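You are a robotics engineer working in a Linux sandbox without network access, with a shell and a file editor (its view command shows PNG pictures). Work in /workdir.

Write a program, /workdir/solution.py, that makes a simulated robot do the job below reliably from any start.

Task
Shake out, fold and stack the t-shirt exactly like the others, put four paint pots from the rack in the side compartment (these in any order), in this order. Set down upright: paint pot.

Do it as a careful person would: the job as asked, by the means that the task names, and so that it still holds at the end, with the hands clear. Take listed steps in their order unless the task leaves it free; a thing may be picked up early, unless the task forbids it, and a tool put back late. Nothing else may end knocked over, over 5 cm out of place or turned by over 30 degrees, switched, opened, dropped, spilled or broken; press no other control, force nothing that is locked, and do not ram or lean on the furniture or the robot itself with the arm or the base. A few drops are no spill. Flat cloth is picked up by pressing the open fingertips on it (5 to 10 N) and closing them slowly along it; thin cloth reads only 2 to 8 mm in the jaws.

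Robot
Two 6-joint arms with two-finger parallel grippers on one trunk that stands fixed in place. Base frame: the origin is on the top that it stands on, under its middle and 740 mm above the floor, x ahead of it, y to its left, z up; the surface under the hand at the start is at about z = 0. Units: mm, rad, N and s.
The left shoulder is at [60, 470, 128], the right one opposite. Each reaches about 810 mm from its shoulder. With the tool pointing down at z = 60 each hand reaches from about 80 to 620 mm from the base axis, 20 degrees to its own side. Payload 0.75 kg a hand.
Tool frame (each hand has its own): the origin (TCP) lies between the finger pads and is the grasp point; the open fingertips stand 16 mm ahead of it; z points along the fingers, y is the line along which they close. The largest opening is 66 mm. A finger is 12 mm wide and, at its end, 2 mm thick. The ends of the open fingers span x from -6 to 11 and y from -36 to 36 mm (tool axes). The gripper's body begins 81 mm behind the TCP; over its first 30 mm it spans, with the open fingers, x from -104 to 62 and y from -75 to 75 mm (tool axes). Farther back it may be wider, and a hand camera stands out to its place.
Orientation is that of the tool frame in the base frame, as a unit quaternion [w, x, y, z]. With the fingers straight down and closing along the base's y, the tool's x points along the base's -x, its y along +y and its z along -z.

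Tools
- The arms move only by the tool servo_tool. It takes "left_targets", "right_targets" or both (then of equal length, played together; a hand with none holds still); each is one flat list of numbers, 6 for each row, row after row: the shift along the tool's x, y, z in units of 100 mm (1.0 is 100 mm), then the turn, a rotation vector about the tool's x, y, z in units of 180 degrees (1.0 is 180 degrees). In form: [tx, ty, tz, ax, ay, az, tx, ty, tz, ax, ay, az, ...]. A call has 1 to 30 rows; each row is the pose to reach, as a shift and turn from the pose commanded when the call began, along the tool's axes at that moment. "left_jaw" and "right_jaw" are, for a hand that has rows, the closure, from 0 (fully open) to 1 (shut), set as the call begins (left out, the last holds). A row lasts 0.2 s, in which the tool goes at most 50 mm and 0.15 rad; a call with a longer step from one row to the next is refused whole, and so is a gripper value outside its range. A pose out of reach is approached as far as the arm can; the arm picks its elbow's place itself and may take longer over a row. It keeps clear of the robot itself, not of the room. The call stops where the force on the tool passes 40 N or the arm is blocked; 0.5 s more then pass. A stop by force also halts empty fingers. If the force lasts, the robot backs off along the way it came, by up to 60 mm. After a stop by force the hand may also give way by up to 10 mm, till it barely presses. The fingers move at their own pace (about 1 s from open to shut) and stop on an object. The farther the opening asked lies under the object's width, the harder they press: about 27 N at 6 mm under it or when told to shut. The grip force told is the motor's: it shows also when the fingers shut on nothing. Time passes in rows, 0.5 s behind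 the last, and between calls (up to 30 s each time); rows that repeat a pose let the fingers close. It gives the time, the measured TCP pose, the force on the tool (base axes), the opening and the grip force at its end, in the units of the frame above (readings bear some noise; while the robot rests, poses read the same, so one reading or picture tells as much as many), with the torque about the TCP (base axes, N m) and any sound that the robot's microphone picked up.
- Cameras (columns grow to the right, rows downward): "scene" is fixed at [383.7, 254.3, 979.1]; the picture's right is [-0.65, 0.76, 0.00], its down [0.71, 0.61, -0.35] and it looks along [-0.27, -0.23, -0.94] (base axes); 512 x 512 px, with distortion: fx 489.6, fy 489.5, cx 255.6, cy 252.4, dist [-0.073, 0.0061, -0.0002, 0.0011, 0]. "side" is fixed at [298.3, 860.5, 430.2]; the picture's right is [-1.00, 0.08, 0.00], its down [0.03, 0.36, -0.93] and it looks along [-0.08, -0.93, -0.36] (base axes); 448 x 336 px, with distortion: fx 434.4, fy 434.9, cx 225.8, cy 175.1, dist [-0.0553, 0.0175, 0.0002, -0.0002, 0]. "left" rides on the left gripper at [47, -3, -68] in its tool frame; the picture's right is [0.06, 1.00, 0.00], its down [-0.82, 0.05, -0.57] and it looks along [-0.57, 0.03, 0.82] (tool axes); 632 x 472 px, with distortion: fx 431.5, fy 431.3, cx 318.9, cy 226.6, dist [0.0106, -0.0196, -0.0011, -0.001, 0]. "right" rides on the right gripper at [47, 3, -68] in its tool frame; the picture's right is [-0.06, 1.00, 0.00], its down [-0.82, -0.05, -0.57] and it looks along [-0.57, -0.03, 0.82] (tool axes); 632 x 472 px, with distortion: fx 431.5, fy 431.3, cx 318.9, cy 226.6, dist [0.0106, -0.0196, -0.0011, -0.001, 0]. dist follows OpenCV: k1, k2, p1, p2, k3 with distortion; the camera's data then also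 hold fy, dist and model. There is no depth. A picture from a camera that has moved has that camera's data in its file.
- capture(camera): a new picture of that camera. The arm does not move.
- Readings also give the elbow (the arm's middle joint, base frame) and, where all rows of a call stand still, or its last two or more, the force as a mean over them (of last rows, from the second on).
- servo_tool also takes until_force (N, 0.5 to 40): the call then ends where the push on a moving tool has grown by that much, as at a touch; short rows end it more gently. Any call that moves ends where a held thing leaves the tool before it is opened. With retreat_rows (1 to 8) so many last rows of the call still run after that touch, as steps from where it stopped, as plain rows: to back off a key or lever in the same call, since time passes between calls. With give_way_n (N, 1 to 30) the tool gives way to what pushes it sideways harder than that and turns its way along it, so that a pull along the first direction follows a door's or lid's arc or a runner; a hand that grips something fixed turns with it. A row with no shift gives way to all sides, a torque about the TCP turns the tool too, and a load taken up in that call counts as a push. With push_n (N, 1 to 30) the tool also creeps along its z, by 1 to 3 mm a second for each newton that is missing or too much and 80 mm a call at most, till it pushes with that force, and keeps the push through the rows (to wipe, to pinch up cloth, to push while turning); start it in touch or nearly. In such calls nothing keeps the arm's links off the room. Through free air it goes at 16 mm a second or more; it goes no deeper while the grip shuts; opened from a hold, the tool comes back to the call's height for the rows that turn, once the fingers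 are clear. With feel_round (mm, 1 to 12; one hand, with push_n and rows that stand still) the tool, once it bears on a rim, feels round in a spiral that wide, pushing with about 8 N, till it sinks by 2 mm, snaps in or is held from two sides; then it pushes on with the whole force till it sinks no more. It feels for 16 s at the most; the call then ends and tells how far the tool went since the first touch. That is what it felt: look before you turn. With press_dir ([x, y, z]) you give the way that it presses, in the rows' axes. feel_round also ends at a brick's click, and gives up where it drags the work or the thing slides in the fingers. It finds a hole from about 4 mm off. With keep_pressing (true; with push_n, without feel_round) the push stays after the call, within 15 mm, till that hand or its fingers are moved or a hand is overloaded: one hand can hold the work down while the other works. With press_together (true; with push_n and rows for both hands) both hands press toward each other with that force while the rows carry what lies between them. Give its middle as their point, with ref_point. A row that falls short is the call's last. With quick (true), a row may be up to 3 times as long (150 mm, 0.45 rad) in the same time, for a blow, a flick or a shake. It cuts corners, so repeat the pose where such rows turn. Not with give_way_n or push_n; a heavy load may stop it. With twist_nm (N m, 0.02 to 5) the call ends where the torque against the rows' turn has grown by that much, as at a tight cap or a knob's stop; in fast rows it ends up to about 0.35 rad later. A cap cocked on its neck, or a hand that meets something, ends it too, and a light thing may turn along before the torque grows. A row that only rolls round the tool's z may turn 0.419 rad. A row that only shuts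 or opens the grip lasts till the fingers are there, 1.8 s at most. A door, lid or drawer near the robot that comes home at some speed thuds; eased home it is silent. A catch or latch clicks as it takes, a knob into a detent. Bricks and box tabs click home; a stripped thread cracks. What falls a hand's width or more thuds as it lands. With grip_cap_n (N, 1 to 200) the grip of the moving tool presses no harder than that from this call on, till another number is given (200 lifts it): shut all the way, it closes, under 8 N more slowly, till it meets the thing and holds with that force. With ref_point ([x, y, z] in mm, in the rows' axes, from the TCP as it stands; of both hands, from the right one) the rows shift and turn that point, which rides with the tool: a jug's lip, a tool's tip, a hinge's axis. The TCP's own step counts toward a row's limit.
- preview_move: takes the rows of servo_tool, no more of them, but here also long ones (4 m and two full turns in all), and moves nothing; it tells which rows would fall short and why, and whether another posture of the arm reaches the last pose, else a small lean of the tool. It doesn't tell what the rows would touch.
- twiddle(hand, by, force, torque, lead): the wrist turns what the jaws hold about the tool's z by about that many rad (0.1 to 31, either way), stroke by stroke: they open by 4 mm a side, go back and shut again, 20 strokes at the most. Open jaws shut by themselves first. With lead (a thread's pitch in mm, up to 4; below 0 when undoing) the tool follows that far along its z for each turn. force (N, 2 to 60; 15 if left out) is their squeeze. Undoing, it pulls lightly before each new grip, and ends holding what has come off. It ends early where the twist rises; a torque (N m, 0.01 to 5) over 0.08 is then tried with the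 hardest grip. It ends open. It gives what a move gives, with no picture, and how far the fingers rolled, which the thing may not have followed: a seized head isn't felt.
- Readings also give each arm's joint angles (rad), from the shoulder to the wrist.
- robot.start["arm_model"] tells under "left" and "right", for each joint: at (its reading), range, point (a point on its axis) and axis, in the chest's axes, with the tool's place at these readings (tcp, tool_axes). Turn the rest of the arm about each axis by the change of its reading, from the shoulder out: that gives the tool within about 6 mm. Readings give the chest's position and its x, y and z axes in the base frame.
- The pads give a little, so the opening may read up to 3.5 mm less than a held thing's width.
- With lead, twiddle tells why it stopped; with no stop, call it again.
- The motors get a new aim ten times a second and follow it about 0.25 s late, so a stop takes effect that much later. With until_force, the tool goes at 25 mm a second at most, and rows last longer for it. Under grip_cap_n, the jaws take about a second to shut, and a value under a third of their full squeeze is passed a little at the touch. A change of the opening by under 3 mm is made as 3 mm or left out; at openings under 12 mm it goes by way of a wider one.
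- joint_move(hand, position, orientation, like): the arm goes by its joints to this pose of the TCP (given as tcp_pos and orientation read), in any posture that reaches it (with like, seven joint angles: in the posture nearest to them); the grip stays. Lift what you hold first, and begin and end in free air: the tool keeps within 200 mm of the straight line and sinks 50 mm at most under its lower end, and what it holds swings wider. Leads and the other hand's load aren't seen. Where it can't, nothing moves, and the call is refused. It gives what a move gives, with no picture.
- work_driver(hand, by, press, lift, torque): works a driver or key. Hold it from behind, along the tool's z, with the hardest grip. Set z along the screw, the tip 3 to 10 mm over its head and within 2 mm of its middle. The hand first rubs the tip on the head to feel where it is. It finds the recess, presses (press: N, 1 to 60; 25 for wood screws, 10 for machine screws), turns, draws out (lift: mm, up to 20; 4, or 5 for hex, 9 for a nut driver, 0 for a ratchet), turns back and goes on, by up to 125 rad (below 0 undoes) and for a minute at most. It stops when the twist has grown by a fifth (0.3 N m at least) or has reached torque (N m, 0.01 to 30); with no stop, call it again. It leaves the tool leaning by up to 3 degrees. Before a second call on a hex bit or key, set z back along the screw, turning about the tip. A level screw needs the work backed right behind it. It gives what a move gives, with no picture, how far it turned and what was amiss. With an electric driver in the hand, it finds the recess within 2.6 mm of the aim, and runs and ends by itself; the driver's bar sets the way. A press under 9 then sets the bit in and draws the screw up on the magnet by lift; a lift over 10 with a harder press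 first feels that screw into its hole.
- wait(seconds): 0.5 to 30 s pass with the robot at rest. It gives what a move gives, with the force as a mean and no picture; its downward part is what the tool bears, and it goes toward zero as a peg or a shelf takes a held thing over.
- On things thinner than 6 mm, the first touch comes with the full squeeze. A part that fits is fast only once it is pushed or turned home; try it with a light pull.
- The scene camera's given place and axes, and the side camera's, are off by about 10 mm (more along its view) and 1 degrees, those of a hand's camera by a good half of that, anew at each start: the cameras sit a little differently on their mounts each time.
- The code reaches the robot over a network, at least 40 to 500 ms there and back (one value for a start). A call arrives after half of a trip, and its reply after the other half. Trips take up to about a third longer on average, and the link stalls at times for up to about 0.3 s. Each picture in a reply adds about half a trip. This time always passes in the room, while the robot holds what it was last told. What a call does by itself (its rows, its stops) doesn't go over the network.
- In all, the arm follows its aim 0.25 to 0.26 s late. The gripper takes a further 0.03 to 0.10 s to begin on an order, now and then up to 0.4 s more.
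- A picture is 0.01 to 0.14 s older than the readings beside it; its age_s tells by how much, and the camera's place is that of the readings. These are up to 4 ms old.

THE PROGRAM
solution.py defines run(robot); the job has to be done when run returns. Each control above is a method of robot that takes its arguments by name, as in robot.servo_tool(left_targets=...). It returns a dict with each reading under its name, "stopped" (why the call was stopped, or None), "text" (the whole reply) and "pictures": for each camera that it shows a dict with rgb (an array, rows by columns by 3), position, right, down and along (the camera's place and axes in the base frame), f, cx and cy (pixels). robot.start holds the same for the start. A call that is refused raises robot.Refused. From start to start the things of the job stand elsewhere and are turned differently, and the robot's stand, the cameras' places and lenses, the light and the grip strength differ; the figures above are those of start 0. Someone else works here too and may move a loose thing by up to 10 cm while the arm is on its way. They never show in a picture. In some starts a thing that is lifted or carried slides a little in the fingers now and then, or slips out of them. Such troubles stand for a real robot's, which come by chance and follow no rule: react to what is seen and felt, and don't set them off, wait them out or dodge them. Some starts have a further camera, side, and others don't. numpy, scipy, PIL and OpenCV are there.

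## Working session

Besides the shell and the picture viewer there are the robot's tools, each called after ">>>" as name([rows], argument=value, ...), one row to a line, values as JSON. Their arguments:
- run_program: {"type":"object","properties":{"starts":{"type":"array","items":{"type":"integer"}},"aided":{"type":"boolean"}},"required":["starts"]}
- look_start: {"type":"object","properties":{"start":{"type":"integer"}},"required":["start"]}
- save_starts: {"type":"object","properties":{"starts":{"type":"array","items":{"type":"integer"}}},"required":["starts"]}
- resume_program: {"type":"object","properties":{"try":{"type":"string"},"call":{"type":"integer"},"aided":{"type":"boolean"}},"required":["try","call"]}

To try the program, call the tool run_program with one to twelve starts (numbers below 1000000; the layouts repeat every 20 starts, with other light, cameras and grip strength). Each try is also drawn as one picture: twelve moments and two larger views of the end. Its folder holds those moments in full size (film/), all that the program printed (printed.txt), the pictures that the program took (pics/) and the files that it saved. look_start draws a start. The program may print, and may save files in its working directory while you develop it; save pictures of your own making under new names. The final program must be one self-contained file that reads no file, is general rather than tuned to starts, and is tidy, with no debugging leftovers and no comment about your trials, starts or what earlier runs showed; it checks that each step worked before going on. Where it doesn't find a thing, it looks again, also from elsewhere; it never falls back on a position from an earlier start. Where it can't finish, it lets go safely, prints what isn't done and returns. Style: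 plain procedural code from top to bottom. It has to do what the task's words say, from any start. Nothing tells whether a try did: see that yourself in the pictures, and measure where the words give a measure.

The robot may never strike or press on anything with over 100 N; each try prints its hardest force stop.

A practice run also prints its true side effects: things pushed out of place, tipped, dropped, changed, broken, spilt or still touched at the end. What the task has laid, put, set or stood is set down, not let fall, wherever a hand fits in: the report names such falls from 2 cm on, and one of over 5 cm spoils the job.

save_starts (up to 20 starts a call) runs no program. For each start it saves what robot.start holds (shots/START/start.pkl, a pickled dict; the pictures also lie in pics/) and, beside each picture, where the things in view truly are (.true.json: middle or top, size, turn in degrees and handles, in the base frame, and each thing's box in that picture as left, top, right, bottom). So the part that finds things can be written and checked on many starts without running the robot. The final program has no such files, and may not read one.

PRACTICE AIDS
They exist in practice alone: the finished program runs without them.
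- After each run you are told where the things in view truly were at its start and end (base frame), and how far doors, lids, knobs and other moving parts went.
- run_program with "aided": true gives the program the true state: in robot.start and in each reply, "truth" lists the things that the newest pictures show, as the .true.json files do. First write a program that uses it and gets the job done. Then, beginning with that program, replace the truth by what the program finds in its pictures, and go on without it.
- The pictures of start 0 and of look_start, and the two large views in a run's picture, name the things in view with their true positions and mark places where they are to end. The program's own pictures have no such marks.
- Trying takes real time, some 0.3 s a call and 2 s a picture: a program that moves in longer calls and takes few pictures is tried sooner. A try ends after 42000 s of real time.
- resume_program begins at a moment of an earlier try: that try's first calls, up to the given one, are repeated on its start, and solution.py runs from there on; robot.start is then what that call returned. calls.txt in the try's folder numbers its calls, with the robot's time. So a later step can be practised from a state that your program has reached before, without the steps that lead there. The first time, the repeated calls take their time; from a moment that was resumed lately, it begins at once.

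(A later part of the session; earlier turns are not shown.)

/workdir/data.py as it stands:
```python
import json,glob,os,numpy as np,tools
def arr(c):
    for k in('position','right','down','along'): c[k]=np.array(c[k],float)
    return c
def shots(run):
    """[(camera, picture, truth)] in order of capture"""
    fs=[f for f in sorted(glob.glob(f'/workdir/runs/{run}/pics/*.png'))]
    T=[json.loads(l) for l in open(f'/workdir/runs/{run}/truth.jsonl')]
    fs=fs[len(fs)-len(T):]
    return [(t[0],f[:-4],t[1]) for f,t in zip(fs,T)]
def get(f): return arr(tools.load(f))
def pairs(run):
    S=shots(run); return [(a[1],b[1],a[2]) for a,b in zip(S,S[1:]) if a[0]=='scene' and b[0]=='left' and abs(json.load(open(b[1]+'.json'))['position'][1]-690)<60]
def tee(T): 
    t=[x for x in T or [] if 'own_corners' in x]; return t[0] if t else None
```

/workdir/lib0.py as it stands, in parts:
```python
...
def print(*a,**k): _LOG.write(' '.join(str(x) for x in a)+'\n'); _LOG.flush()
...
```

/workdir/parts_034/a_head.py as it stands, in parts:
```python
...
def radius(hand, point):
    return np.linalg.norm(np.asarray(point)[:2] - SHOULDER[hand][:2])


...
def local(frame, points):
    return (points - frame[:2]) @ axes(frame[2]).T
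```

```bash
cd /workdir && for r in 033_start32 033_start33 033_start35 033_start37 033_start40 033_start41 033_start42 033_start43 034_start44 034_start50; do echo "=== $r"; awk '/^HALF/{buf=""} {buf=buf"\n"$0} /P hold/{print buf; exit}' runs/$r/log.txt | grep -v -E "cap |changed" | sed -e 's/| l \[.*| r/| r/' | cut -c1-130 | head -40; done
```

```text
=== 033_start32

HALF [207.7 295.7 175.3] 10520.0 89056.0 346 [-186  172 -214  189 -187  199 -187  169] [222 225 229 235 237 238 242 239 237] -4
BOX [ 370.6 -131.7    4.1] pile [ 381.9 -178.3    6.8] wall 38.91
#152[6s] servo t=291.3  | r [219 193  46] e=[ 0 -5  4] F=[ -5 -23  -1] w=27.7
#154[11s] servo t=292.8  | r [221 200  25] e=[ 2 -2 15] F=[ 0 -6  5] w=27.5
   press ('right', [2.0, 2.4, 5.8], 6.6) ('left', [0.5, 0.0, 0.5], 4.4)
#155[12s] servo t=293.7  | r [221 200  25] e=[ 2 -2 15] F=[ -3 -12   5] w=27.5
   press ('right', [2.0, 2.4, 5.7], 6.6) ('left', [0.9, -0.4, 0.2], 7.1)
#156[26s] servo t=295.4  | r [225 200  24] e=[ 6 -3 15] F=[ 0 -9  4] w=3.2
#157[14s] servo t=296.3  | r [225 200  24] e=[ 7 -2 15] F=[2 3 5] w=3.2
  P hold -105 -230 27 7.1 3.2 [220.6 208.4] [409.4 173.8] 194 179
=== 033_start33

HALF [205.8 320.  172.9] 9764.0 101440.0 364 [-191  195 -222  212 -228  196 -187  165] [250 252 256 258 258 259 257 258 252] 0
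BOX [ 367.4 -124.1   -0.1] pile [ 371.3 -171.1    1.1] wall 46.93
#170[5s] servo t=328.9  | r [211 215  50] e=[-1 -5  9] F=[0 0 4] w=28.1
#172[6s] servo t=330.3  | r [212 222  23] e=[-1 -3 20] F=[ -2 -12   7] w=27.8
   press ('right', [-0.1, 2.0, 4.9], 3.5) ('left', [1.4, 1.1, 2.2], 7.4)
#173[8s] servo t=331.1  | r [212 225  23] e=[ 0  0 27] F=[ -2 -14   9] w=27.8
   press ('right', [0.5, 4.8, 4.8], 5.5) ('left', [1.3, 1.1, 2.1], 8.2)
#174[19s] servo t=332.8  | r [207 227  20] e=[-6  2 24] F=[0 3 8] w=0.0
#175[11s] servo t=333.6  | r [207 227  20] e=[-6  2 24] F=[0 2 8] w=0.0
   MISSED ['right']
#176[11s] servo t=334.7  | r [207 216  52] e=[ -4  -5 -11] F=[ 3 21 -1] w=0.0
#177[13s] servo t=336.1  | r [208 214  52] e=[ -4  -7 -12] F=[-2 -3 -4] w=38.0
#178[8s] servo t=337.0  | r [208 216  50] e=[-3 -4 10] F=[ -3 -10   1] w=38.0
#179[10s] servo t=338.0  | r [210 221  23] e=[-5 -3 20] F=[ -4 -20  10] w=38.0
   press ('right', [-2.0, 1.1, 4.7], 8.8)
#180[13s] servo t=339.5  | r [209 223  21] e=[-6 -1 18] F=[ -3 -14   5] w=1.6
#181[8s] servo t=340.3  | r [209 223  21] e=[-6 -1 18] F=[ -4 -14   5] w=1.6
   MISSED ['right']
#182[9s] servo t=341.4  | r [208 215  51] e=[ -3  -5 -12] F=[ 4 21 -1] w=1.6
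#183[10s] servo t=342.6  | r [208 214  51] e=[ -3  -6 -12] F=[-1  0 -3] w=37.7
#184[8s] servo t=343.6  | r [209 216  47] e=[-3 -4  6] F=[ -4 -20   0] w=37.7
#185[9s] servo t=344.6  | r [210 222  23] e=[-5 -2 17] F=[ -4 -20   7] w=37.7
   press ('right', [-2.0, 2.0, 4.8], 6.8)
#186[13s] servo t=346.0  | r [213 223  22] e=[-1 -2 15] F=[0 2 4] w=2.1
#187[9s] servo t=346.9  | r [213 223  22] e=[-1 -2 15] F=[0 1 3] w=2.1
  P hold -101 -257 50 4.4 2.1 [213.4 232.4] [420.5 191.4] 194 191
=== 033_start35

HALF [205.9 308.8 174.1] 9896.0 94548.0 358 [-181  188 -203  208 -207  194 -191  166] [238 240 242 244 249 251 254 256 255] 27
BOX [ 370.7 -153.7    0.2] pile [ 376.9 -200.7   -0.8] wall 17.26
#121[5s] servo t=244.6  | r [216 205  47] e=[ 2 -5  7] F=[ -4 -18   0] w=27.9
#123[9s] servo t=245.9  | r [217 211  21] e=[ 4 -3 15] F=[-1 -8  5] w=27.9
   press ('right', [2.1, 1.5, 2.6], 5.3) ('left', [1.2, -0.7, 1.6], 7.9)
#124[15s] servo t=246.8  | r [217 212  21] e=[ 4 -3 18] F=[ -4 -18   6] w=27.9
   press ('right', [2.1, 1.9, 2.1], 5.7) ('left', [1.3, -0.7, 1.5], 7.1)
#125[34s] servo t=248.7  | r [210 214  19] e=[-3 -1 16] F=[-2 -6  5] w=0.0
#126[14s] servo t=249.5  | r [210 214  19] e=[-3 -1 16] F=[-2 -7  6] w=0.0
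   MISSED ['right']
#127[18s] servo t=250.5  | r [210 207  54] e=[-4 -3 -9] F=[ 4 24  0] w=0.0
#128[27s] servo t=252.6  | r [211 207  54] e=[ -4  -3 -10] F=[1 4 0] w=38.1
#129[11s] servo t=253.4  | r [211 208  52] e=[-4 -2 11] F=[-1 -6  2] w=38.1
#130[16s] servo t=254.6  | r [215 209  18] e=[-3 -2 16] F=[ -4 -21   6] w=38.1
   press ('right', [0.5, -0.7, -0.3], 3.9)
#131[12s] servo t=255.4  | r [216 211  19] e=[-3 -1 23] F=[ -2 -12  11] w=38.1
   press ('right', [1.2, 1.1, -0.2], 8.4)
#132[23s] servo t=256.8  | r [222 212  18] e=[ 3  0 22] F=[ -3 -14   6] w=3.9
#133[13s] servo t=257.6  | r [222 212  18] e=[ 3  1 22] F=[ -3 -12   6] w=3.9
  P hold -74 -243 50 4.2 3.9 [216.4 221.2] [412.6 213.2] 181 171
=== 033_start37

HALF [209.2 291.1 175.9] 10432.0 94356.0 357 [-180  186 -222  240 -233  180 -193  145] [210 216 228 243 247 239 248 196 181] 24
BOX [ 358.6 -129.7    1.7] pile [ 366.  -176.5    3. ] wall 41.26
#110[5s] servo t=223.3  | r [222 189  54] e=[ 1 -4 13] F=[1 0 3] w=27.8
#112[13s] servo t=225.2  | r [223 196  27] e=[ 3 -1 26] F=[ -3 -17   9] w=27.5
   press ('right', [1.9, 3.0, 7.8], 5.7) ('left', [0.6, 0.8, 0.3], 5.8)
#113[31s] servo t=227.1  | r [219 199  25] e=[ 0  1 24] F=[ -2 -10   6] w=1.9
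#114[14s] servo t=228.0  | r [219 199  25] e=[ 0  1 24] F=[-2 -9  7] w=1.9
   MISSED ['right']
#115[19s] servo t=229.2  | r [224 188  51] e=[  3  -6 -13] F=[ 3  9 -3] w=1.9
#116[21s] servo t=230.5  | r [222 188  55] e=[ 1 -5 -9] F=[ 5 25 -1] w=37.8
#117[16s] servo t=231.4  | r [222 190  54] e=[ 1 -4 13] F=[0 2 3] w=37.8
#118[22s] servo t=232.8  | r [223 195  26] e=[ 3 -2 26] F=[ -4 -16   9] w=37.8
   press ('right', [1.7, 1.9, 7.2], 5.9)
#119[110s] servo t=238.5  | r [218 198  24] e=[-2  1 23] F=[ -4 -12   6] w=3.2
#120[20s] servo t=239.4  | r [218 198  24] e=[-2  1 23] F=[ -4 -12   7] w=3.2
  P hold -77 -237 41 5.1 3.2 [222.8 203.9] [414.2 199.2] 187 182
=== 033_start40

HALF [210.3 299.1 174.7] 9424.0 93568.0 354 [-181  185 -204  201 -207  198 -183  172] [240 240 242 244 246 247 250 249 249] 14
BOX [ 374.1 -132.9   -1.7] pile [ 376.7 -182.    -2. ] wall 38.01
#106[5s] servo t=217.0  | r [223 196  50] e=[ 3 -4  9] F=[ -3 -14   0] w=27.9
#108[6s] servo t=218.6  | r [223 200  20] e=[ 5 -4 15] F=[ -3 -18   4] w=27.9
   press ('right', [2.1, 0.0, 0.6], 4.7) ('left', [0.6, 0.1, 0.5], 7.5)
#109[16s] servo t=219.6  | r [223 203  20] e=[ 5 -2 20] F=[-1 -8  6] w=27.9
   press ('right', [2.0, 2.5, 0.4], 6.7) ('left', [0.5, 0.1, 0.4], 7.7)
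#110[27s] servo t=221.2  | r [217 205  18] e=[-1  0 18] F=[1 3 6] w=0.0
#111[17s] servo t=222.2  | r [217 205  18] e=[-1  0 18] F=[1 2 6] w=0.0
   MISSED ['right']
#112[21s] servo t=223.4  | r [217 199  54] e=[ -4  -2 -10] F=[ 3 19 -2] w=0.0
#113[28s] servo t=224.9  | r [217 197  54] e=[ -3  -3 -10] F=[ 1  9 -3] w=38.1
#114[19s] servo t=225.9  | r [217 199  53] e=[-3 -2 12] F=[0 3 3] w=38.1
#115[22s] servo t=227.1  | r [219 199  17] e=[-5 -3 16] F=[ -3 -17   5] w=38.1
   press ('right', [-1.7, -1.7, -2.1], 2.0)
#116[20s] servo t=228.1  | r [220 201  17] e=[-4 -1 25] F=[ -3 -17  13] w=38.1
   press ('right', [-0.6, 0.7, -2.3], 9.7)
#117[34s] servo t=229.6  | r [229 202  18] e=[ 5  0 26] F=[-2 -9  8] w=4.0
#118[21s] servo t=230.6  | r [229 202  18] e=[ 5  0 26] F=[-1 -8  8] w=4.0
  P hold -87 -245 50 6.2 4.0 [222.5 211.6] [417.9 192.4] 182 173
=== 033_start41

HALF [203.4 296.5 173.4] 10652.0 95792.0 351 [-184  181 -252  216 -210  196 -168  179] [234 237 240 244 242 244 244 242 243] 2
BOX [ 371.  -156.3    0. ] pile [ 377.1 -203.3    2.8] wall 14.67
#118[5s] servo t=233.1  | r [212 194  50] e=[ 1 -4  9] F=[ -2 -10   1] w=28.1
#120[5s] servo t=234.4  | r [212 198  18] e=[ 3 -4 13] F=[1 1 3] w=28.1
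   press ('right', [1.4, 0.4, -1.1], 1.8) ('left', [0.4, 0.7, -0.7], 6.5)
#121[18s] servo t=235.2  | r [212 200  16] e=[ 3 -3 20] F=[ -3 -18   7] w=27.9
   press ('right', [1.5, 1.9, -3.4], 5.7) ('left', [0.4, 0.8, -0.9], 6.3)
#122[28s] servo t=236.7  | r [210 202  15] e=[ 1 -1 19] F=[1 5 7] w=2.2
#123[18s] servo t=237.5  | r [210 202  15] e=[ 1 -1 19] F=[2 3 7] w=2.3
  P hold -99 -240 48 5.0 2.3 [212.3 208.9] [402.7 173.9] 184 177
=== 033_start42

HALF [210.4 294.9 173.4] 10696.0 94196.0 346 [-182  185 -242  230 -218  190 -169  173] [229 234 237 247 238 241 239 234 234] -2
BOX [ 354.6 -152.2   -2.1] pile [ 354.9 -197.4    1.4] wall 18.64
#167[4s] servo t=305.1  | r [217 191  50] e=[-2 -6  9] F=[ -3 -13   0] w=27.8
#169[5s] servo t=306.3  | r [218 199  21] e=[-3 -3 16] F=[ -4 -16   5] w=27.8
   press ('right', [-0.7, 2.3, 1.9], 5.1) ('left', [0.3, -0.2, 0.3], 4.3)
#170[11s] servo t=307.1  | r [218 201  21] e=[-2 -1 21] F=[ -3 -10   6] w=27.8
   press ('right', [-0.2, 4.6, 1.9], 6.5) ('left', [0.8, -1.1, 0.0], 7.2)
#171[16s] servo t=308.6  | r [217 202  20] e=[-3 -1 20] F=[ -4 -15   5] w=2.6
#172[10s] servo t=309.4  | r [218 201  20] e=[-2 -1 20] F=[ -5 -15   5] w=2.6
  P hold -103 -237 42 7.0 2.6 [220.3 207.2] [408.3 168.4] 184 178
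=== 033_start43

HALF [208.4 294.8 174.2] 10528.0 90916.0 355 [-180  192 -194  218 -208  193 -188  161] [210 215 230 249 241 240 240 241 220] 6
BOX [ 374.9 -155.1    1.3] pile [ 382.  -202.     1.8] wall 15.88
#106[5s] servo t=201.4  | r [220 193  56] e=[ 2 -3 14] F=[1 2 3] w=27.9
#108[12s] servo t=202.8  | r [221 199  26] e=[ 6 -1 27] F=[ -3 -17   9] w=27.7
   press ('right', [3.6, 2.8, 6.9], 6.5) ('left', [0.1, -0.0, 0.6], 6.8)
#109[31s] servo t=204.4  | r [213 202  24] e=[-2  2 24] F=[ -2 -13   8] w=1.0
#110[17s] servo t=205.2  | r [213 202  24] e=[-2  2 24] F=[ -3 -12   7] w=1.0
   MISSED ['right']
#111[20s] servo t=206.2  | r [212 194  48] e=[ -5  -2 -16] F=[ 0  2 -5] w=1.0
#112[28s] servo t=207.7  | r [214 196  56] e=[-3  0 -8] F=[ 5 26  0] w=38.0
#113[17s] servo t=208.4  | r [214 197  51] e=[-3  0 10] F=[ -3 -12   0] w=38.0
#114[21s] servo t=209.4  | r [214 197  24] e=[-5  0 20] F=[ 1  6 10] w=38.1
   press ('right', [-2.9, 0.0, 4.8], 10.4)
#115[30s] servo t=210.8  | r [219 198  23] e=[-1  2 19] F=[ 3 16  7] w=3.6
#116[17s] servo t=211.5  | r [219 198  23] e=[-1  2 19] F=[ 3 15  7] w=3.6
  P hold -95 -232 32 4.2 3.6 [218.8 207.4] [408.8 179.1] 188 180
=== 034_start44

HALF [204.4 298.8 174.8] 228 10496.0 356 [232 235 239 240 241 243 244]
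#94[9s] servo t=204.5  | r [214 196  46] e=[ 0 -5  5] F=[-2 -9  1] w=28.1
#96[12s] servo t=206.1  | r [215 202  26] e=[ 2 -3 17] F=[ -2 -16   6] w=27.8
   press ('right', [1.3, 2.1, 6.5], 5.3) ('left', [0.8, -0.9, 2.4], 8.7)
#97[14s] servo t=207.0  | r [216 204  26] e=[ 2 -1 21] F=[ -2 -10   8] w=27.8
   press ('right', [2.0, 4.1, 6.6], 6.7) ('left', [0.8, -0.9, 2.3], 8.1)
#98[27s] servo t=208.8  | r [216 205  26] e=[ 2  0 22] F=[ 0 -5  8] w=27.8
#99[27s] servo t=210.5  | r [210 206  24] e=[-3  1 19] F=[0 1 6] w=0.0
   MISSED {'right': 0.0, 'left': 3.6}
#100[27s] servo t=212.5  | r [210 205  24] e=[-3  0 20] F=[ -3 -14  -1] w=28.1
#101[14s] servo t=213.6  | r [210 195  36] e=[-4 -6 -5] F=[-2 -8 -3] w=36.0
#102[7s] servo t=214.7  | r [214 201  26] e=[-4 -5  8] F=[ -4 -14   0] w=36.0
   press ('right', [0.0, 1.0, 7.4], 3.9) ('left', [0.5, -1.3, 5.3], 4.1)
#103[10s] servo t=215.6  | r [214 203  24] e=[-3 -3 11] F=[ -5 -18   2] w=36.0
   press ('right', [0.3, 2.3, 4.4], 5.1) ('left', [1.0, -2.3, 3.6], 6.3)
#104[11s] servo t=216.5  | r [214 203  24] e=[-3 -3 16] F=[-2 -8  6] w=36.0
   press ('right', [0.5, 3.0, 4.5], 9.4) ('left', [1.3, -2.4, 3.6], 5.8)
#105[32s] servo t=218.5  | r [214 204  24] e=[-3 -2 16] F=[-3 -8  7] w=36.0
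#106[30s] servo t=219.8  | r [224 204  24] e=[ 6 -2 16] F=[1 5 4] w=3.4
   MISSED {'left': 4.1}
#107[38s] servo t=221.3  | r [223 204  24] e=[ 6 -2 16] F=[2 3 5] w=3.4
#108[23s] servo t=222.4  | r [223 204  24] e=[ 6 -2 16] F=[0 2 5] w=3.4
#109[20s] servo t=223.5  | r [223 204  24] e=[ 6 -2 16] F=[1 3 5] w=3.4
   press ('left', [-0.1, -1.6, 5.7], 3.3)
#110[16s] servo t=224.5  | r [223 204  24] e=[ 6 -2 16] F=[2 3 5] w=3.4
   press ('left', [1.7, -2.7, 3.7], 5.8)
#111[32s] servo t=226.3  | r [223 204  24] e=[ 6 -2 16] F=[2 2 5] w=3.4
#112[17s] servo t=227.2  | r [223 204  24] e=[ 6 -2 16] F=[2 1 5] w=3.4
  P hold -236 39 4.8 3.4 [215.2 211.4] [405.8 178.8] 193 176
=== 034_start50

HALF [200.1 294.2 173.5] 222 9756.0 356 [238 239 239 239 240 240 238]
#184[6s] servo t=379.4  | r [211 192  49] e=[ 4 -4  8] F=[-1 -7  1] w=28.0
#186[9s] servo t=381.4  | r [209 196  19] e=[ 5 -4 12] F=[ -2 -17   3] w=27.8
   press ('right', [1.2, -0.5, -0.4], 1.9) ('left', [0.3, 0.1, -0.1], 6.5)
#187[18s] servo t=382.5  | r [209 198  18] e=[ 5 -1 21] F=[1 3 8] w=27.8
   press ('right', [1.6, 2.4, -1.0], 7.2) ('left', [0.2, 0.2, -0.2], 6.7)
#188[35s] servo t=384.5  | r [209 199  18] e=[ 5 -1 21] F=[ 3 10  7] w=27.7
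#189[37s] servo t=386.4  | r [201 200  16] e=[-3  0 19] F=[0 5 8] w=0.0
   MISSED {'right': 0.0}
#190[40s] servo t=388.4  | r [210 200  18] e=[ 6  0 21] F=[0 1 1] w=27.7
#191[25s] servo t=389.7  | r [205 193  31] e=[ -3  -3 -10] F=[ 4 23 -1] w=35.8
#192[24s] servo t=390.9  | r [207 197  32] e=[-4 -3  7] F=[ 0 -2  2] w=35.8
   press ('right', [-0.7, 0.6, 12.4], 4.6)
#193[21s] servo t=392.0  | r [208 198  31] e=[-2 -1 12] F=[0 2 3] w=35.8
   press ('right', [0.7, 2.1, 11.3], 5.0)
#194[22s] servo t=393.1  | r [208 196  20] e=[-3 -4  6] F=[ -4 -19   0] w=35.8
   press ('right', [0.2, -0.5, 1.1], 2.4)
#195[20s] servo t=394.1  | r [208 197  17] e=[-2 -2 12] F=[0 6 4] w=35.8
   press ('right', [0.8, 1.1, -1.9], 5.9)
#196[28s] servo t=395.6  | r [211 197  17] e=[ 0 -2 11] F=[ 2 10  5] w=2.4
  P hold -239 48 5.8 2.4 [209.2 206.6] [398.5 169.9] 181 173
```

```bash
cd /workdir && cat > t23.py <<'E'
import re,glob,sys,json,numpy as np,main as M
from data import *; import ov
for run in sorted(glob.glob('runs/03[34]_start*')):
    L=open(run+'/log.txt').read().split('\n'); R={n:T for c,T,n in map(json.loads,open(run+'/truth.jsonl'))}
    for i,l in enumerate(L):
        if not l.startswith('  F hold'): continue
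        body=[x for x in L[:i] if x.startswith('   body')][-1]; rd=[x for x in L[:i] if x.startswith('ROUND')][-1]
        nxt=[(k,x) for k,x in enumerate(L[i+1:],i+1) if x.startswith(('HALF','SETBACK','TIMEUP'))]
        if not nxt: continue
        k,h=nxt[0]
        fr=np.array(re.search(r'\[(.*?)\]',l).group(1).split(),float)
        tr=[x for x in L[:i] if ' cap ' in x and 'TRUE' in x][-1]; c=np.array(eval(re.search(r'TRUE (\[\[.*?\]\])',tr).group(1)),float)
        hem=np.sort(M.local(fr,c[:2,:2])[:,1]).round()
        w=[re.findall(r'w=([\d.]+)',x) for x in L[i:k] if x.startswith('#') and 'servo' in x]; w=[x for x in w if max(map(float,x))<10]
        s=f"{run[5:]} fr{np.int32(fr)} hemvis{re.findall(r'\[.*?\]',body)[-1]} pr{rd.split()[-1][:-2]} line{re.findall(r'\[.*?\]',l)[-1] if '034' in run else -12} r{l.split('] ')[3].split()[0]} w{w[0] if w else ''} miss{sum('MISSED' in x for x in L[i:k])}"
        if h.startswith('HALF'):
            f2=np.array(re.search(r'\[(.*?)\]',h).group(1).split(),float)
            tr=[x for x in L[:k] if ' cap ' in x and 'TRUE' in x][-1]; c=np.array(eval(re.search(r'TRUE (\[\[.*?\]\])',tr).group(1)),float); n=np.array(eval(re.search(r'\]\] (\[.*?\])',tr).group(1)),float)
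            q=M.local(f2,c[:2,:2]); q=q[np.argsort(q[:,0])]
            s+=f" -> neck {np.int32(M.local(f2,n[:2]))} hem {np.int32(q).tolist()} est {h.split('] ')[1].split()[0] if '034' in run else ''}"
        else: s+=' '+h[:60]
        print(s)
E
python t23.py
```

```text
033_start32 fr[438 311 179] hemvis[235 230 198] pr10280 line-12 r738 w['4.8', '3.2'] miss0 -> neck [ -10 -230] hem [[-183, -221], [148, -238]] est 
033_start33 fr[467 297 174] hemvis[245 251 247] pr10604 line-12 r731 w['5.5', '3.6'] miss0 -> neck [   6 -220] hem [[-180, -242], [148, -251]] est 
033_start35 fr[457 287 173] hemvis[244 247 250] pr10828 line-12 r721 w['3.6', '2.7'] miss0 -> neck [   2 -215] hem [[-193, -235], [161, -255]] est 
033_start36 fr[463 294 173] hemvis[228 237 232] pr8448 line-12 r728 w['3.1', '2.2'] miss0 SETBACK stopped in row 4 (right hand): the held thing left t
033_start36 fr[446 300 168] hemvis[248 247 245] pr10020 line-12 r712 w['3.0', '4.0'] miss0 TIMEUP
033_start37 fr[462 316 165] hemvis[216 234 242] pr7668 line-12 r739 w['3.2', '1.6'] miss1 -> neck [  11 -245] hem [[-187, -205], [115, -243]] est 
033_start40 fr[460 295 174] hemvis[233 245 230] pr10172 line-12 r731 w['3.1', '1.9'] miss1 SETBACK stopped in row 2 (right hand): the held thing left t
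033_start40 fr[477 297 174] hemvis[237 247 234] pr8596 line-12 r737 w['3.4', '3.7'] miss0 -> neck [  -3 -224] hem [[-181, -237], [167, -251]] est 
033_start41 fr[455 299 166] hemvis[232 237 230] pr8788 line-12 r719 w['4.9', '0.0'] miss1 SETBACK stopped in row 2 (right hand): the held thing left t
033_start41 fr[472 302 167] hemvis[236 242 235] pr7724 line-12 r731 w['3.4', '2.3'] miss0 -> neck [   5 -234] hem [[-155, -234], [174, -243]] est 
033_start42 fr[448 288 166] hemvis[225 235 222] pr8148 line-12 r708 w['2.2', '4.1'] miss0 -> neck [  -4 -237] hem [[-164, -233], [175, -234]] est 
033_start43 fr[448 290 166] hemvis[215 226 239] pr7276 line-12 r712 w['2.5', '0.0'] miss1 -> neck [  12 -239] hem [[-147, -208], [158, -241]] est 
034_start44 fr[398 342 163] hemvis[188 213 216] pr7672 line[-17. -17.] r727 w['4.3', '2.2'] miss0 -> neck [   3 -230] hem [[-175, -230], [179, -247]] est 228
034_start45 fr[415 319 171] hemvis[211 219 204] pr5776 line[-17. -17.] r725 w['3.5', '2.9'] miss0 -> neck [   0 -228] hem [[-158, -246], [191, -249]] est 220
034_start46 fr[398 290 160] hemvis[217 239 249] pr10372 line[-17.   -6.2] r682 w['2.0', '3.4'] miss2 -> neck [ -10 -230] hem [[-177, -227], [162, -247]] est 228
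034_start47 fr[408 291 163] hemvis[233 244 251] pr10560 line[-14.3  -5.6] r680 w['3.1', '2.4'] miss0 -> neck [  -7 -223] hem [[-176, -247], [172, -242]] est 226
034_start49 fr[400 311 162] hemvis[230 234 243] pr8992 line[-15.7  -9.5] r708 w['4.3', '4.0'] miss0 -> neck [ -36 -205] hem [[-152, -268], [185, -245]] est 213
034_start49 fr[395 310 170] hemvis[238 232 235] pr10088 line[-6.2 -5.3] r702 w['5.0', '2.6'] miss0 SETBACK stopped in row 4 (right hand): the held thing left t
034_start50 fr[423 325 162] hemvis[219 234 228] pr5032 line[-17.  -15.9] r721 w['1.9', '2.8'] miss3 SETBACK the fingers did not catch the cloth
034_start50 fr[433 322 159] hemvis[225 229 229] pr4344 line[-17.  -16.4] r717 w['3.8', '4.7'] miss0 -> neck [  -8 -214] hem [[-172, -248], [166, -257]] est 214
034_start50 fr[392 312 169] hemvis[216 222 224] pr10204 line[-9. -9.] r702 w['2.6', '1.7'] miss2 -> neck [   6 -221] hem [[-154, -235], [179, -240]] est 222
034_start51 fr[417 288 174] hemvis[241 239 236] pr9192 line[-10.1 -12.8] r700 w['3.7', '2.7'] miss0 -> neck [  -7 -232] hem [[-135, -229], [169, -231]] est 230
034_start52 fr[412 333 159] hemvis[196 221 232] pr6056 line[-17.  -14.7] r721 w['3.9', '4.5'] miss0 -> neck [ -17 -221] hem [[-173, -238], [178, -241]] est 221
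034_start52 fr[391 331 167] hemvis[215 223 240] pr10412 line[-10.4  -4.5] r717 w['4.2', '4.5'] miss0 -> neck [  -8 -220] hem [[-174, -237], [166, -245]] est 226
034_start53 fr[385 330 169] hemvis[226 220 222] pr10568 line[-17. -17.] r714 w['3.6', '2.6'] miss0 -> neck [   1 -216] hem [[-170, -247], [163, -260]] est 218
034_start53 fr[390 326 168] hemvis[224 235 239] pr10260 line[-9.  -3.8] r709 w['3.6', '4.6'] miss0 -> neck [   3 -229] hem [[-187, -236], [167, -248]] est 231
034_start54 fr[414 295 172] hemvis[228 223 207] pr5840 line[-16.7 -17. ] r705 w['4.8', '2.7'] miss0 SETBACK stopped in row 4 (right hand): the held thing left t
034_start55 fr[389 288 166] hemvis[236 229 231] pr9956 line[-14.1 -16. ] r671 w['1.9', '4.6'] miss2 -> neck [ -10 -219] hem [[-173, -255], [178, -253]] est 215
034_start55 fr[393 296 171] hemvis[242 240 233] pr10104 line[-2.4 -6.2] r681 w['4.0', '1.8'] miss1 TIMEUP
```

```bash
cd /workdir && W=9 python ov.py 034 45 48 49 51 53 55
```

```text
(no output)
```

View /workdir/v/a.png

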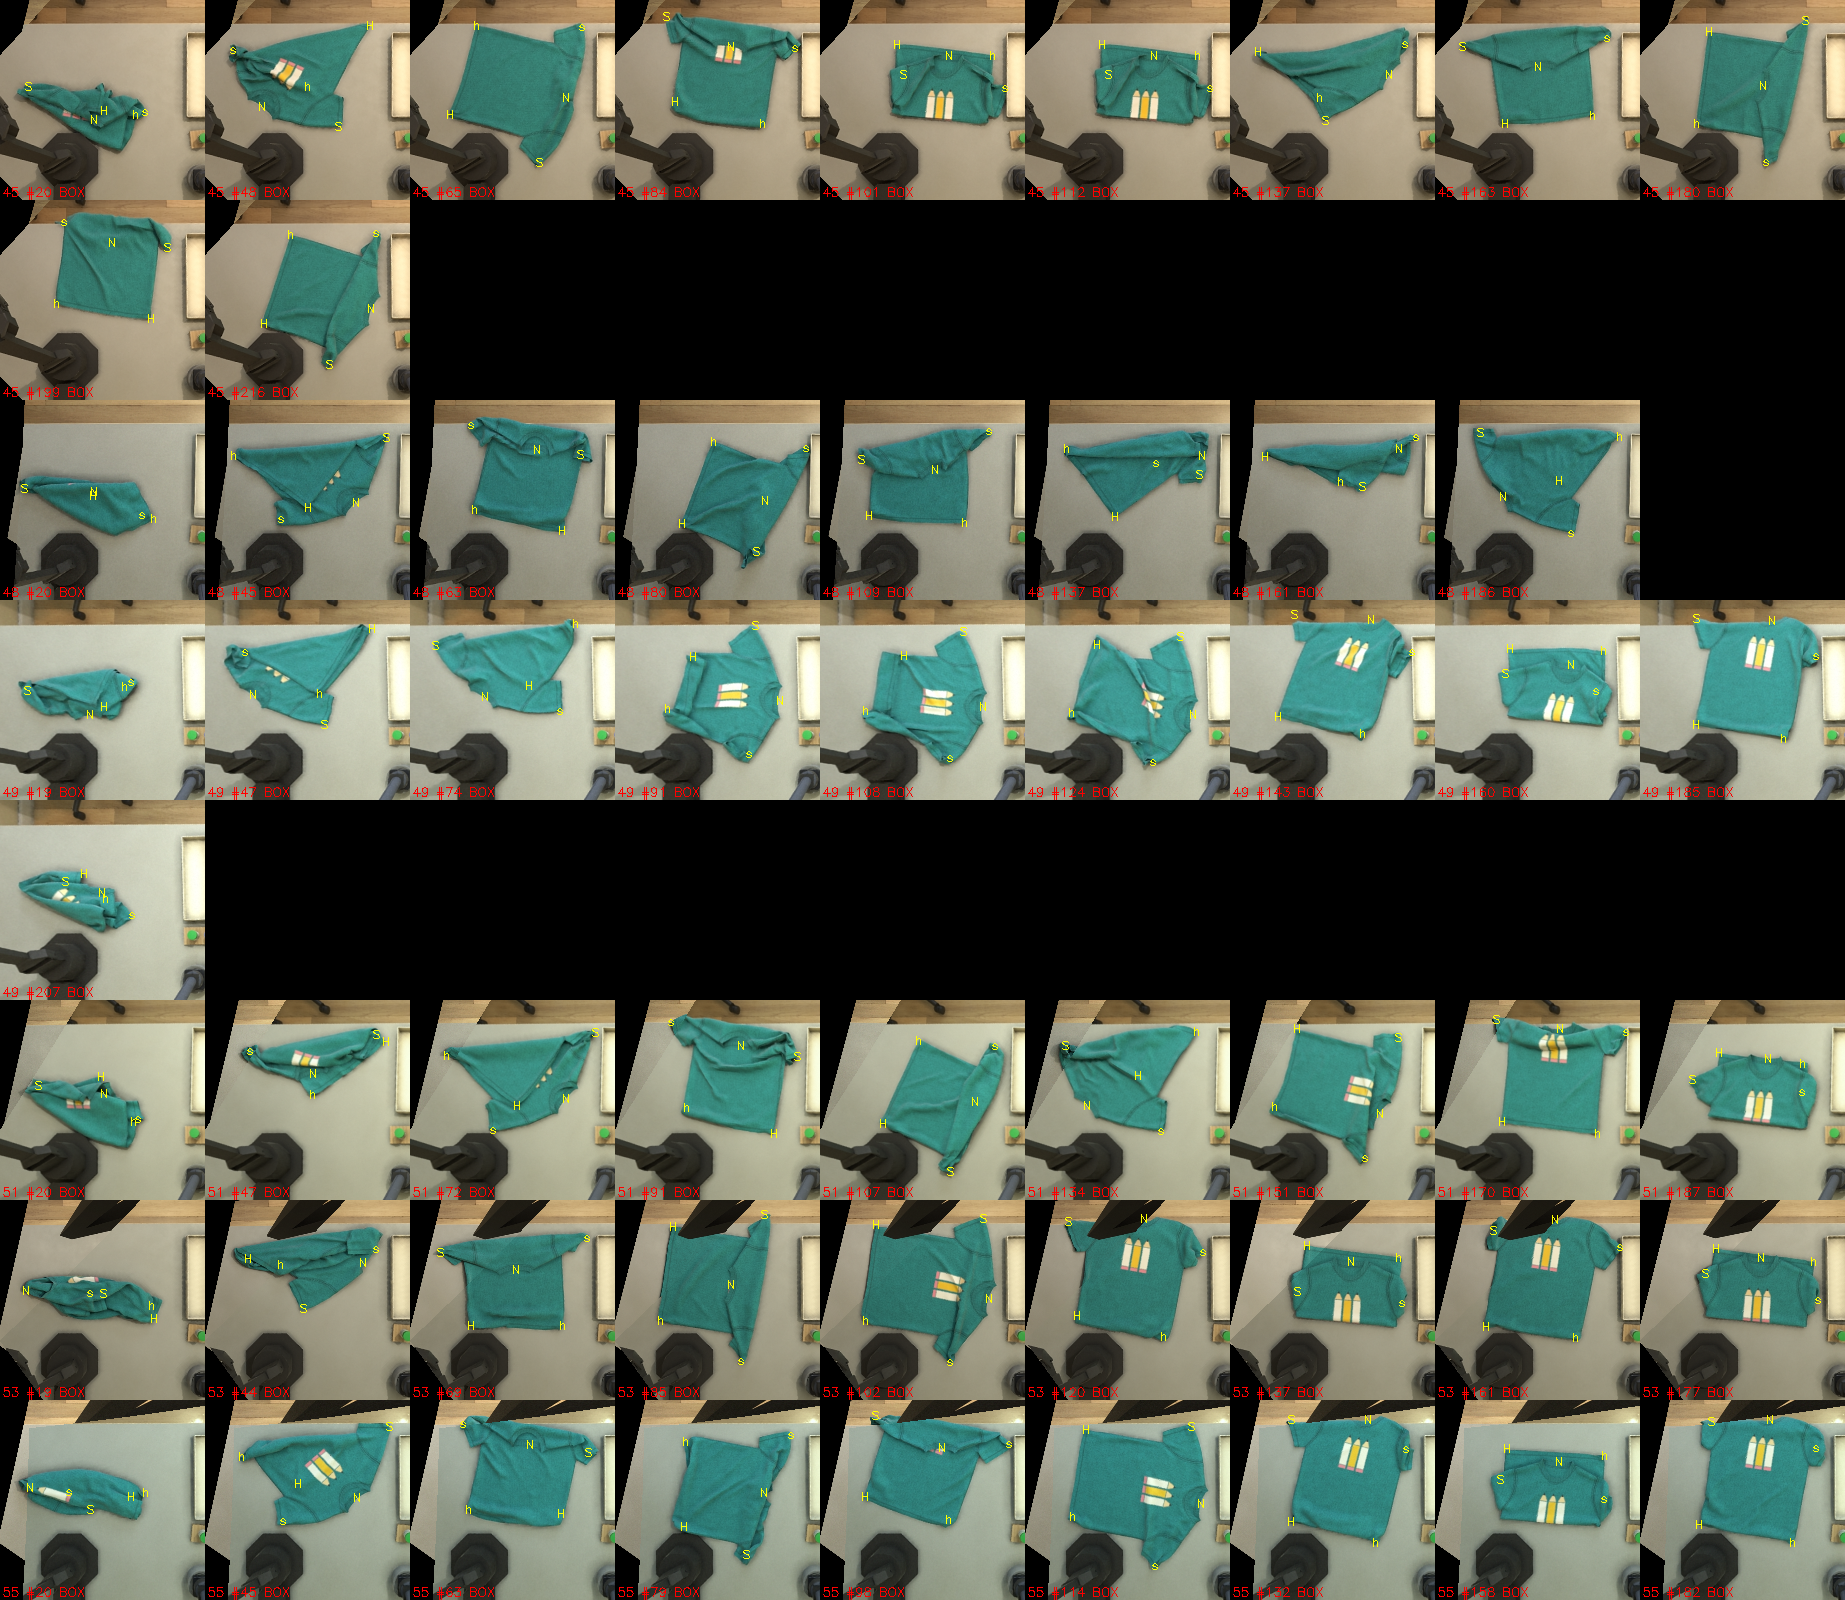

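```bash
cd /workdir && for r in 034_start49 034_start54 033_start36 033_start40 033_start41; do echo "== $r"; grep -B7 -m1 "SETBACK stopped in row" runs/$r/log.txt | grep -v "cap " | cut -c1-250; done; grep -c "held thing left" runs/03[234]*/log.txt | grep -v ":0"
```

```text
== 034_start49
   press ('right', [-0.4, 0.1, -3.7], 2.4) ('left', [1.4, -0.0, -0.8], 6.6)
#190[10s] servo t=361.7  | l [427 465  18] e=[0 0 8] F=[1 0 8] w=31.7 | r [373 153  18] e=[ 2 -3 21] F=[ -7 -15   7] w=31.7
   press ('right', [0.5, 2.3, -3.9], 5.3) ('left', [1.3, -0.0, -0.8], 6.1)
#191[8s] servo t=362.5  | l [427 465  18] e=[0 0 8] F=[1 0 9] w=31.7 | r [374 154  18] e=[ 3 -2 25] F=[ -6 -14   9] w=31.7
   press ('right', [1.3, 3.2, -4.3], 7.0) ('left', [1.3, -0.0, -0.9], 6.6)
#192[60s] servo t=368.1  | l [428 465  18] e=[1 0 8] F=[2 0 8] w=5.0 | r [378 152  17] e=[ 7 -3 24] F=[ -3 -10   8] w=2.6
#193[15s] servo t=369.9 stopped in row 4 (right hand): the held thing left the tool; the commanded pose is now the | l [426 470 107] e=[ -57   34 -223] F=[-3  0  0] w=4.0 | r [377 154  99] e=[ -73   39 -231] F=[-1 -4  0] w=0.0
SETBACK stopped in row 4 (right hand): the held thing left the tool; the commanded pose is now the measured one
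== 034_start54
   changed 0.0
#94[5s] servo t=220.0  | l [452 446  19] e=[-4  0  9] F=[0 0 6] w=31.7 | r [408 134  19] e=[ 2 -5 14] F=[ -8 -18   6] w=31.7
   press ('right', [0.6, -1.0, -3.2], 3.9) ('left', [1.6, -0.3, 0.0], 3.6)
#95[16s] servo t=221.2  | l [453 446  19] e=[-3  0 11] F=[-5  0 11] w=31.5 | r [408 136  19] e=[ 3 -3 20] F=[-2 -6  8] w=31.7
   press ('right', [1.5, 1.0, -3.1], 5.6) ('left', [2.3, -0.4, -0.4], 8.1)
#96[112s] servo t=227.2  | l [455 446  18] e=[-1  0 11] F=[-2  0 10] w=4.8 | r [408 137  19] e=[ 2 -2 20] F=[-4 -7  7] w=2.7
#97[40s] servo t=229.7 stopped in row 4 (right hand): the held thing left the tool; the commanded pose is now the | l [456 453 122] e=[ -27   21 -208] F=[-4  0 -1] w=2.1 | r [408 140 114] e=[ -42   25 -216] F=[ 7 12  2] w=0.6
SETBACK stopped in row 4 (right hand): the held thing left the tool; the commanded pose is now the measured one
== 033_start36
   press ('right', [1.8, 1.5, -3.9], 3.2) ('left', [0.3, 1.7, -1.1], 9.0)
#107[12s] servo t=192.8  | l [495 450  18] e=[ 2  4 13] F=[ 1  1 12] w=31.6 | r [454 136  18] e=[ 2 -2 22] F=[-5 -6  6] w=32.0
   press ('right', [2.9, 3.1, -4.2], 4.9) ('left', [0.3, 1.6, -1.2], 8.7)
#108[10s] servo t=193.7  | l [495 450  18] e=[ 1  4 13] F=[ 1  1 13] w=31.6 | r [455 137  17] e=[ 3  0 27] F=[0 0 8] w=32.0
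   press ('right', [3.9, 4.6, -4.3], 7.3) ('left', [0.2, 1.6, -1.2], 9.2)
#109[84s] servo t=199.4  | l [497 449  18] e=[ 4  3 13] F=[1 0 9] w=3.1 | r [456 138  17] e=[ 4  0 27] F=[-3 -6  7] w=2.2
#110[26s] servo t=201.4 stopped in row 4 (right hand): the held thing left the tool; the commanded pose is now the | l [493 452 116] e=[  10   20 -214] F=[2 0 0] w=2.6 | r [456 137 104] e=[   6   22 -226] F=[-6 -7 -1] w=0.0
SETBACK stopped in row 4 (right hand): the held thing left the tool; the commanded pose is now the measured one
== 033_start40
#70[12s] servo t=139.5  | l [488 451  18] e=[-1  2 13] F=[ 0  0 12] w=32.2 | r [456 137  22] e=[ 4 -3 23] F=[0 0 8] w=31.9
   press ('right', [3.7, 2.4, 0.3], 5.3) ('left', [0.9, 0.8, -0.8], 8.1)
#71[14s] servo t=140.5  | l [488 451  18] e=[-1  2 13] F=[-1  0 12] w=32.2 | r [456 138  22] e=[ 4 -2 28] F=[ -9 -16   9] w=31.9
   press ('right', [3.9, 3.7, 0.0], 7.0) ('left', [0.8, 0.7, -0.9], 8.7)
#72[96s] servo t=146.3  | l [489 451  18] e=[ 1  1 13] F=[-3  1 11] w=3.1 | r [457 139  21] e=[ 5 -1 27] F=[ 3  4 10] w=1.9
   MISSED ['right']
#73[32s] servo t=148.3 stopped in row 2 (right hand): the held thing left the tool; the commanded pose is now the | l [489 451  18] e=[ 1  1 13] F=[-2  0  1] w=3.1 | r [451 130  55] e=[ -1  -5 -12] F=[0 1 0] w=0.9
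SETBACK stopped in row 2 (right hand): the held thing left the tool; the commanded pose is now the measured one
== 033_start41
#84[11s] servo t=162.8  | l [506 453  18] e=[ 0  3 13] F=[ 0  1 11] w=31.9 | r [428 140  18] e=[ 2 -3 19] F=[ -9 -15   6] w=32.0
   press ('right', [1.0, 2.3, -4.2], 5.2) ('left', [1.7, 1.2, -1.4], 8.1)
#85[11s] servo t=163.7  | l [506 452  18] e=[ 0  3 13] F=[ 0  0 11] w=31.9 | r [428 141  18] e=[ 2 -1 24] F=[-3 -6  9] w=32.0
   press ('right', [1.1, 3.5, -4.4], 7.9) ('left', [1.6, 1.1, -1.5], 8.0)
#86[80s] servo t=169.3  | l [506 452  17] e=[ 1  3 13] F=[ 0  0 11] w=4.9 | r [429 142  17] e=[ 3 -1 23] F=[ -4 -10   6] w=0.0
   MISSED ['right']
#87[24s] servo t=171.0 stopped in row 2 (right hand): the held thing left the tool; the commanded pose is now the | l [506 452  18] e=[ 1  3 14] F=[3 0 2] w=4.3 | r [424 134  55] e=[ -3  -4 -12] F=[0 1 0] w=0.0
SETBACK stopped in row 2 (right hand): the held thing left the tool; the commanded pose is now the measured one
runs/033_start36/log.txt:2
runs/033_start40/log.txt:2
runs/033_start41/log.txt:2
runs/034_start49/log.txt:2
runs/034_start54/log.txt:2
```

```bash
cd /workdir && cat > t24.py <<'E'
"""pinch statistics"""
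import re,glob,sys,numpy as np,main as M
rows=[]
pat=re.compile(r'\| (l|r) \[(.*?)\] e=\[(.*?)\] F=\[(.*?)\] w=([\d.]+)')
for run in sorted(sum([glob.glob(f'runs/{p}_start*') for p in sys.argv[1:]],[])):
    prev={}; tag=''; pressed=set(); tries={}
    for l in open(run+'/log.txt'):
        if l.startswith(('ROUND','HALF','  F hold','   move','   far end','TAKEBACK')):
            tag='F' if 'F hold' in l else 'PS' if l.startswith('HALF') else l.split()[1][7:] if 'move' in l else 'far' if 'far end' in l else 'draw'; tries={}
        if l.startswith('   press'): pressed|=set(x[0] for x in re.findall(r"'(left|right)'",l))
        if not l.startswith('#') or 'servo' not in l: continue
        cur={h:(np.array(p.split(),float),np.array(e.split(),float),np.array(f.split(),float),float(w)) for h,p,e,f,w in pat.findall(l)}
        for h in list(pressed):
            if cur[h][3]<9 and prev[h][3]>20:
                tries[h]=tries.get(h,0)+1
                rows.append((tag,h,tries[h],M.radius('left' if h=='l' else 'right',prev[h][0]),prev[h][3],prev[h][2][2],prev[h][1][2],cur[h][3],np.linalg.norm(cur[h][0][:2]-prev[h][0][:2]),run)); pressed.discard(h)
        prev=cur
import collections
G=collections.defaultdict(list)
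for r in rows: G[r[0],r[1],min(r[2],2),int(round(r[4]/4)*4) if (r[0],r[1])!=('PS','l') else 0].append(r)
for k in sorted(G):
    A=np.array([r[3:9] for r in G[k]]); w=A[:,4]
    print(k,len(A),'r',A[:,0].mean().round(),'Fz',A[:,2].mean().round(1),'miss',(w<.8).sum(),'thin',((w>=.8)&(w<=2)).sum(),'<3',((w>2)&(w<3)).sum(),'w',np.median(w))
A=np.array([r[3:9] for r in rows if r[1]=='r' and r[3]>650 and r[4]>30])
for lo,hi in((-5,3.5),(3.5,5.5),(5.5,7.5),(7.5,9.5),(9.5,20)):
    m=(A[:,2]>lo)&(A[:,2]<=hi); print('Fz',lo,hi,m.sum(),'miss',(A[m,4]<.8).sum(),'thin',((A[m,4]>=.8)&(A[m,4]<=2)).sum(),np.median(A[m,4]))
E
python t24.py 032 033 034
```

```text
('F', 'l', 1, 32) 46 r 397.0 Fz 10.2 miss 1 thin 3 <3 8 w 3.5
('F', 'l', 2, 40) 7 r 400.0 Fz 4.3 miss 4 thin 0 <3 1 w 0.0
('F', 'r', 1, 32) 46 r 712.0 Fz 7.6 miss 3 thin 8 <3 17 w 2.6500000000000004
('F', 'r', 2, 40) 4 r 701.0 Fz 5.5 miss 1 thin 0 <3 1 w 3.15
('F', 'r', 2, 44) 2 r 711.0 Fz 8.0 miss 0 thin 0 <3 0 w 4.35
('PS', 'l', 1, 0) 20 r 418.0 Fz 10.6 miss 0 thin 0 <3 2 w 5.15
('PS', 'l', 2, 0) 8 r 456.0 Fz 4.1 miss 0 thin 0 <3 0 w 4.1
('PS', 'r', 1, 28) 18 r 692.0 Fz 7.3 miss 10 thin 4 <3 2 w 0.0
('PS', 'r', 1, 36) 3 r 635.0 Fz 6.7 miss 0 thin 0 <3 2 w 2.9
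('PS', 'r', 1, 40) 2 r 636.0 Fz 9.0 miss 0 thin 0 <3 1 w 2.7
('PS', 'r', 2, 36) 14 r 692.0 Fz 4.6 miss 10 thin 0 <3 2 w 0.0
('PS', 'r', 2, 40) 5 r 695.0 Fz 9.8 miss 0 thin 1 <3 0 w 3.9
('_and_lay', 'l', 1, 36) 13 r 250.0 Fz 13.5 miss 0 thin 0 <3 2 w 3.5
('_and_lay', 'l', 1, 40) 6 r 326.0 Fz 10.0 miss 0 thin 0 <3 1 w 3.7
('_and_lay', 'r', 1, 36) 8 r 714.0 Fz 7.2 miss 0 thin 1 <3 3 w 3.0999999999999996
('_and_lay', 'r', 1, 40) 11 r 715.0 Fz 5.7 miss 0 thin 0 <3 1 w 3.5
('draw', 'l', 1, 36) 118 r 384.0 Fz 11.2 miss 8 thin 4 <3 32 w 3.1
('draw', 'l', 1, 40) 98 r 340.0 Fz 10.7 miss 6 thin 8 <3 19 w 3.3
('draw', 'l', 2, 48) 20 r 419.0 Fz 15.8 miss 9 thin 1 <3 5 w 1.9500000000000002
('far', 'r', 1, 36) 69 r 676.0 Fz 7.0 miss 2 thin 0 <3 24 w 3.1
('far', 'r', 1, 40) 76 r 671.0 Fz 6.9 miss 20 thin 1 <3 11 w 3.05
('far', 'r', 2, 48) 23 r 676.0 Fz 7.6 miss 23 thin 0 <3 0 w 0.0
('shoulders', 'l', 1, 36) 26 r 285.0 Fz 14.0 miss 0 thin 0 <3 10 w 3.25
('shoulders', 'l', 1, 40) 10 r 374.0 Fz 12.5 miss 0 thin 0 <3 0 w 3.6
('shoulders', 'r', 1, 36) 19 r 691.0 Fz 8.5 miss 2 thin 2 <3 5 w 3.0
('shoulders', 'r', 1, 40) 17 r 698.0 Fz 7.5 miss 0 thin 1 <3 5 w 3.1
('shoulders', 'r', 2, 48) 6 r 686.0 Fz 8.0 miss 4 thin 0 <3 2 w 0.0
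('side', 'l', 1, 36) 23 r 449.0 Fz 12.4 miss 1 thin 0 <3 1 w 3.4
('side', 'l', 1, 40) 24 r 465.0 Fz 10.1 miss 0 thin 0 <3 7 w 3.1500000000000004
('side', 'l', 2, 48) 1 r 602.0 Fz 19.0 miss 1 thin 0 <3 0 w 0.0
('side', 'r', 1, 36) 25 r 708.0 Fz 7.8 miss 0 thin 1 <3 5 w 3.4
('side', 'r', 1, 40) 22 r 704.0 Fz 7.1 miss 0 thin 1 <3 7 w 3.3499999999999996
('side', 'r', 2, 48) 1 r 687.0 Fz 10.0 miss 0 thin 0 <3 0 w 3.7
Fz -5 3.5 18 miss 10 thin 1 0.0
Fz 3.5 5.5 62 miss 13 thin 2 2.95
Fz 5.5 7.5 87 miss 10 thin 6 3.0
Fz 7.5 9.5 107 miss 21 thin 5 2.9
Fz 9.5 20 32 miss 1 thin 2 3.3499999999999996
```

```bash
cd /workdir && K=1 python stk.py 034 44 50 && cp v/a.png v/b.png && python top.py 034 44 50; grep -A14 TAKEBACK runs/034_start44/log.txt | grep -v "cap " | cut -c1-120; python t24.py 034 | grep -E "far|draw|shoul"
```

```text
TAKEBACK
#132[3s] servo t=275.7  | l [ 304 -125  120] e=[ 1  2 17] F=[-1  5  1] w=37.9 | r [ 281 -429  279] e=[ 1  1 -1] F=[4 1 2
#133[13s] servo t=277.0  | l [ 304 -128   77] e=[ 3  1 17] F=[ 2 -3  5] w=37.9 | r [ 281 -429  279] e=[ 1  1 -1] F=[3 2 
   press ('left', [1.4, -0.8, -4.6], 3.6)
#134[20s] servo t=277.9  | l [ 304 -127   76] e=[ 2  2 21] F=[-4 13  5] w=37.9 | r [ 281 -429  279] e=[ 1  1 -1] F=[3 1 
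   press ('left', [1.0, -0.2, -6.3], 3.9)
#135[22s] servo t=278.9  | l [ 305 -129   75] e=[ 3  1 26] F=[ 4 -8 13] w=37.9 | r [ 281 -429  279] e=[ 1  1 -1] F=[3 1 
   press ('left', [1.7, -1.6, -7.0], 12.1)
#136[129s] servo t=284.6  | l [ 297 -132   74] e=[-5 -3 25] F=[  3 -10  10] w=3.8 | r [ 281 -429  279] e=[ 1  1 -1] F=[2
#137[23s] servo t=285.7  | l [ 297 -132   74] e=[-5 -3 25] F=[ 2 -9 11] w=3.8 | r [ 281 -429  279] e=[ 1  1 -1] F=[4 2 4
#138[18s] servo t=286.6  | l [ 297 -132   74] e=[-5 -3 25] F=[ 2 -9 11] w=3.8 | r [ 281 -429  279] e=[ 1  1 -1] F=[4 1 2
#139[16s] joint t=287.5  | l [ 297 -132   74] e=[-5 -3 25] F=[ 1 -8 10] w=3.8 | r [ 281 -429  279] e=[ 1  1 -1] F=[5 1 2
#140[94s] servo t=294.3  | l [252 248 404] e=[ -78 -376  359] F=[ 5 -8  8] w=3.6 | r [ 280 -429  278] e=[ 0  1 -2] F=[3 
#141[39s] servo t=297.3  | l [324 618  42] e=[-6 -7 -3] F=[-6 -5  0] w=3.6 | r [ 280 -429  278] e=[ 0  1 -2] F=[4 2 3] w
#142[20s] servo t=298.9  | l [324 620  43] e=[-6 -5 -2] F=[-7 -3  0] w=49.4 | r [ 280 -430  278] e=[ 0  0 -2] F=[3 1 2] 
('draw', 'l', 1, 36) 27 r 303.0 Fz 12.1 miss 0 thin 0 <3 8 w 3.4
('draw', 'l', 1, 40) 21 r 300.0 Fz 11.4 miss 0 thin 0 <3 2 w 4.2
('far', 'r', 1, 36) 16 r 651.0 Fz 7.9 miss 0 thin 0 <3 6 w 3.3
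('far', 'r', 1, 40) 17 r 648.0 Fz 6.6 miss 0 thin 0 <3 2 w 4.0
('shoulders', 'l', 1, 36) 12 r 268.0 Fz 16.1 miss 0 thin 0 <3 3 w 3.5
('shoulders', 'l', 1, 40) 6 r 426.0 Fz 11.8 miss 0 thin 0 <3 0 w 3.5
('shoulders', 'r', 1, 36) 9 r 696.0 Fz 8.1 miss 0 thin 0 <3 3 w 3.2
('shoulders', 'r', 1, 40) 9 r 694.0 Fz 6.8 miss 0 thin 0 <3 4 w 3.0
```

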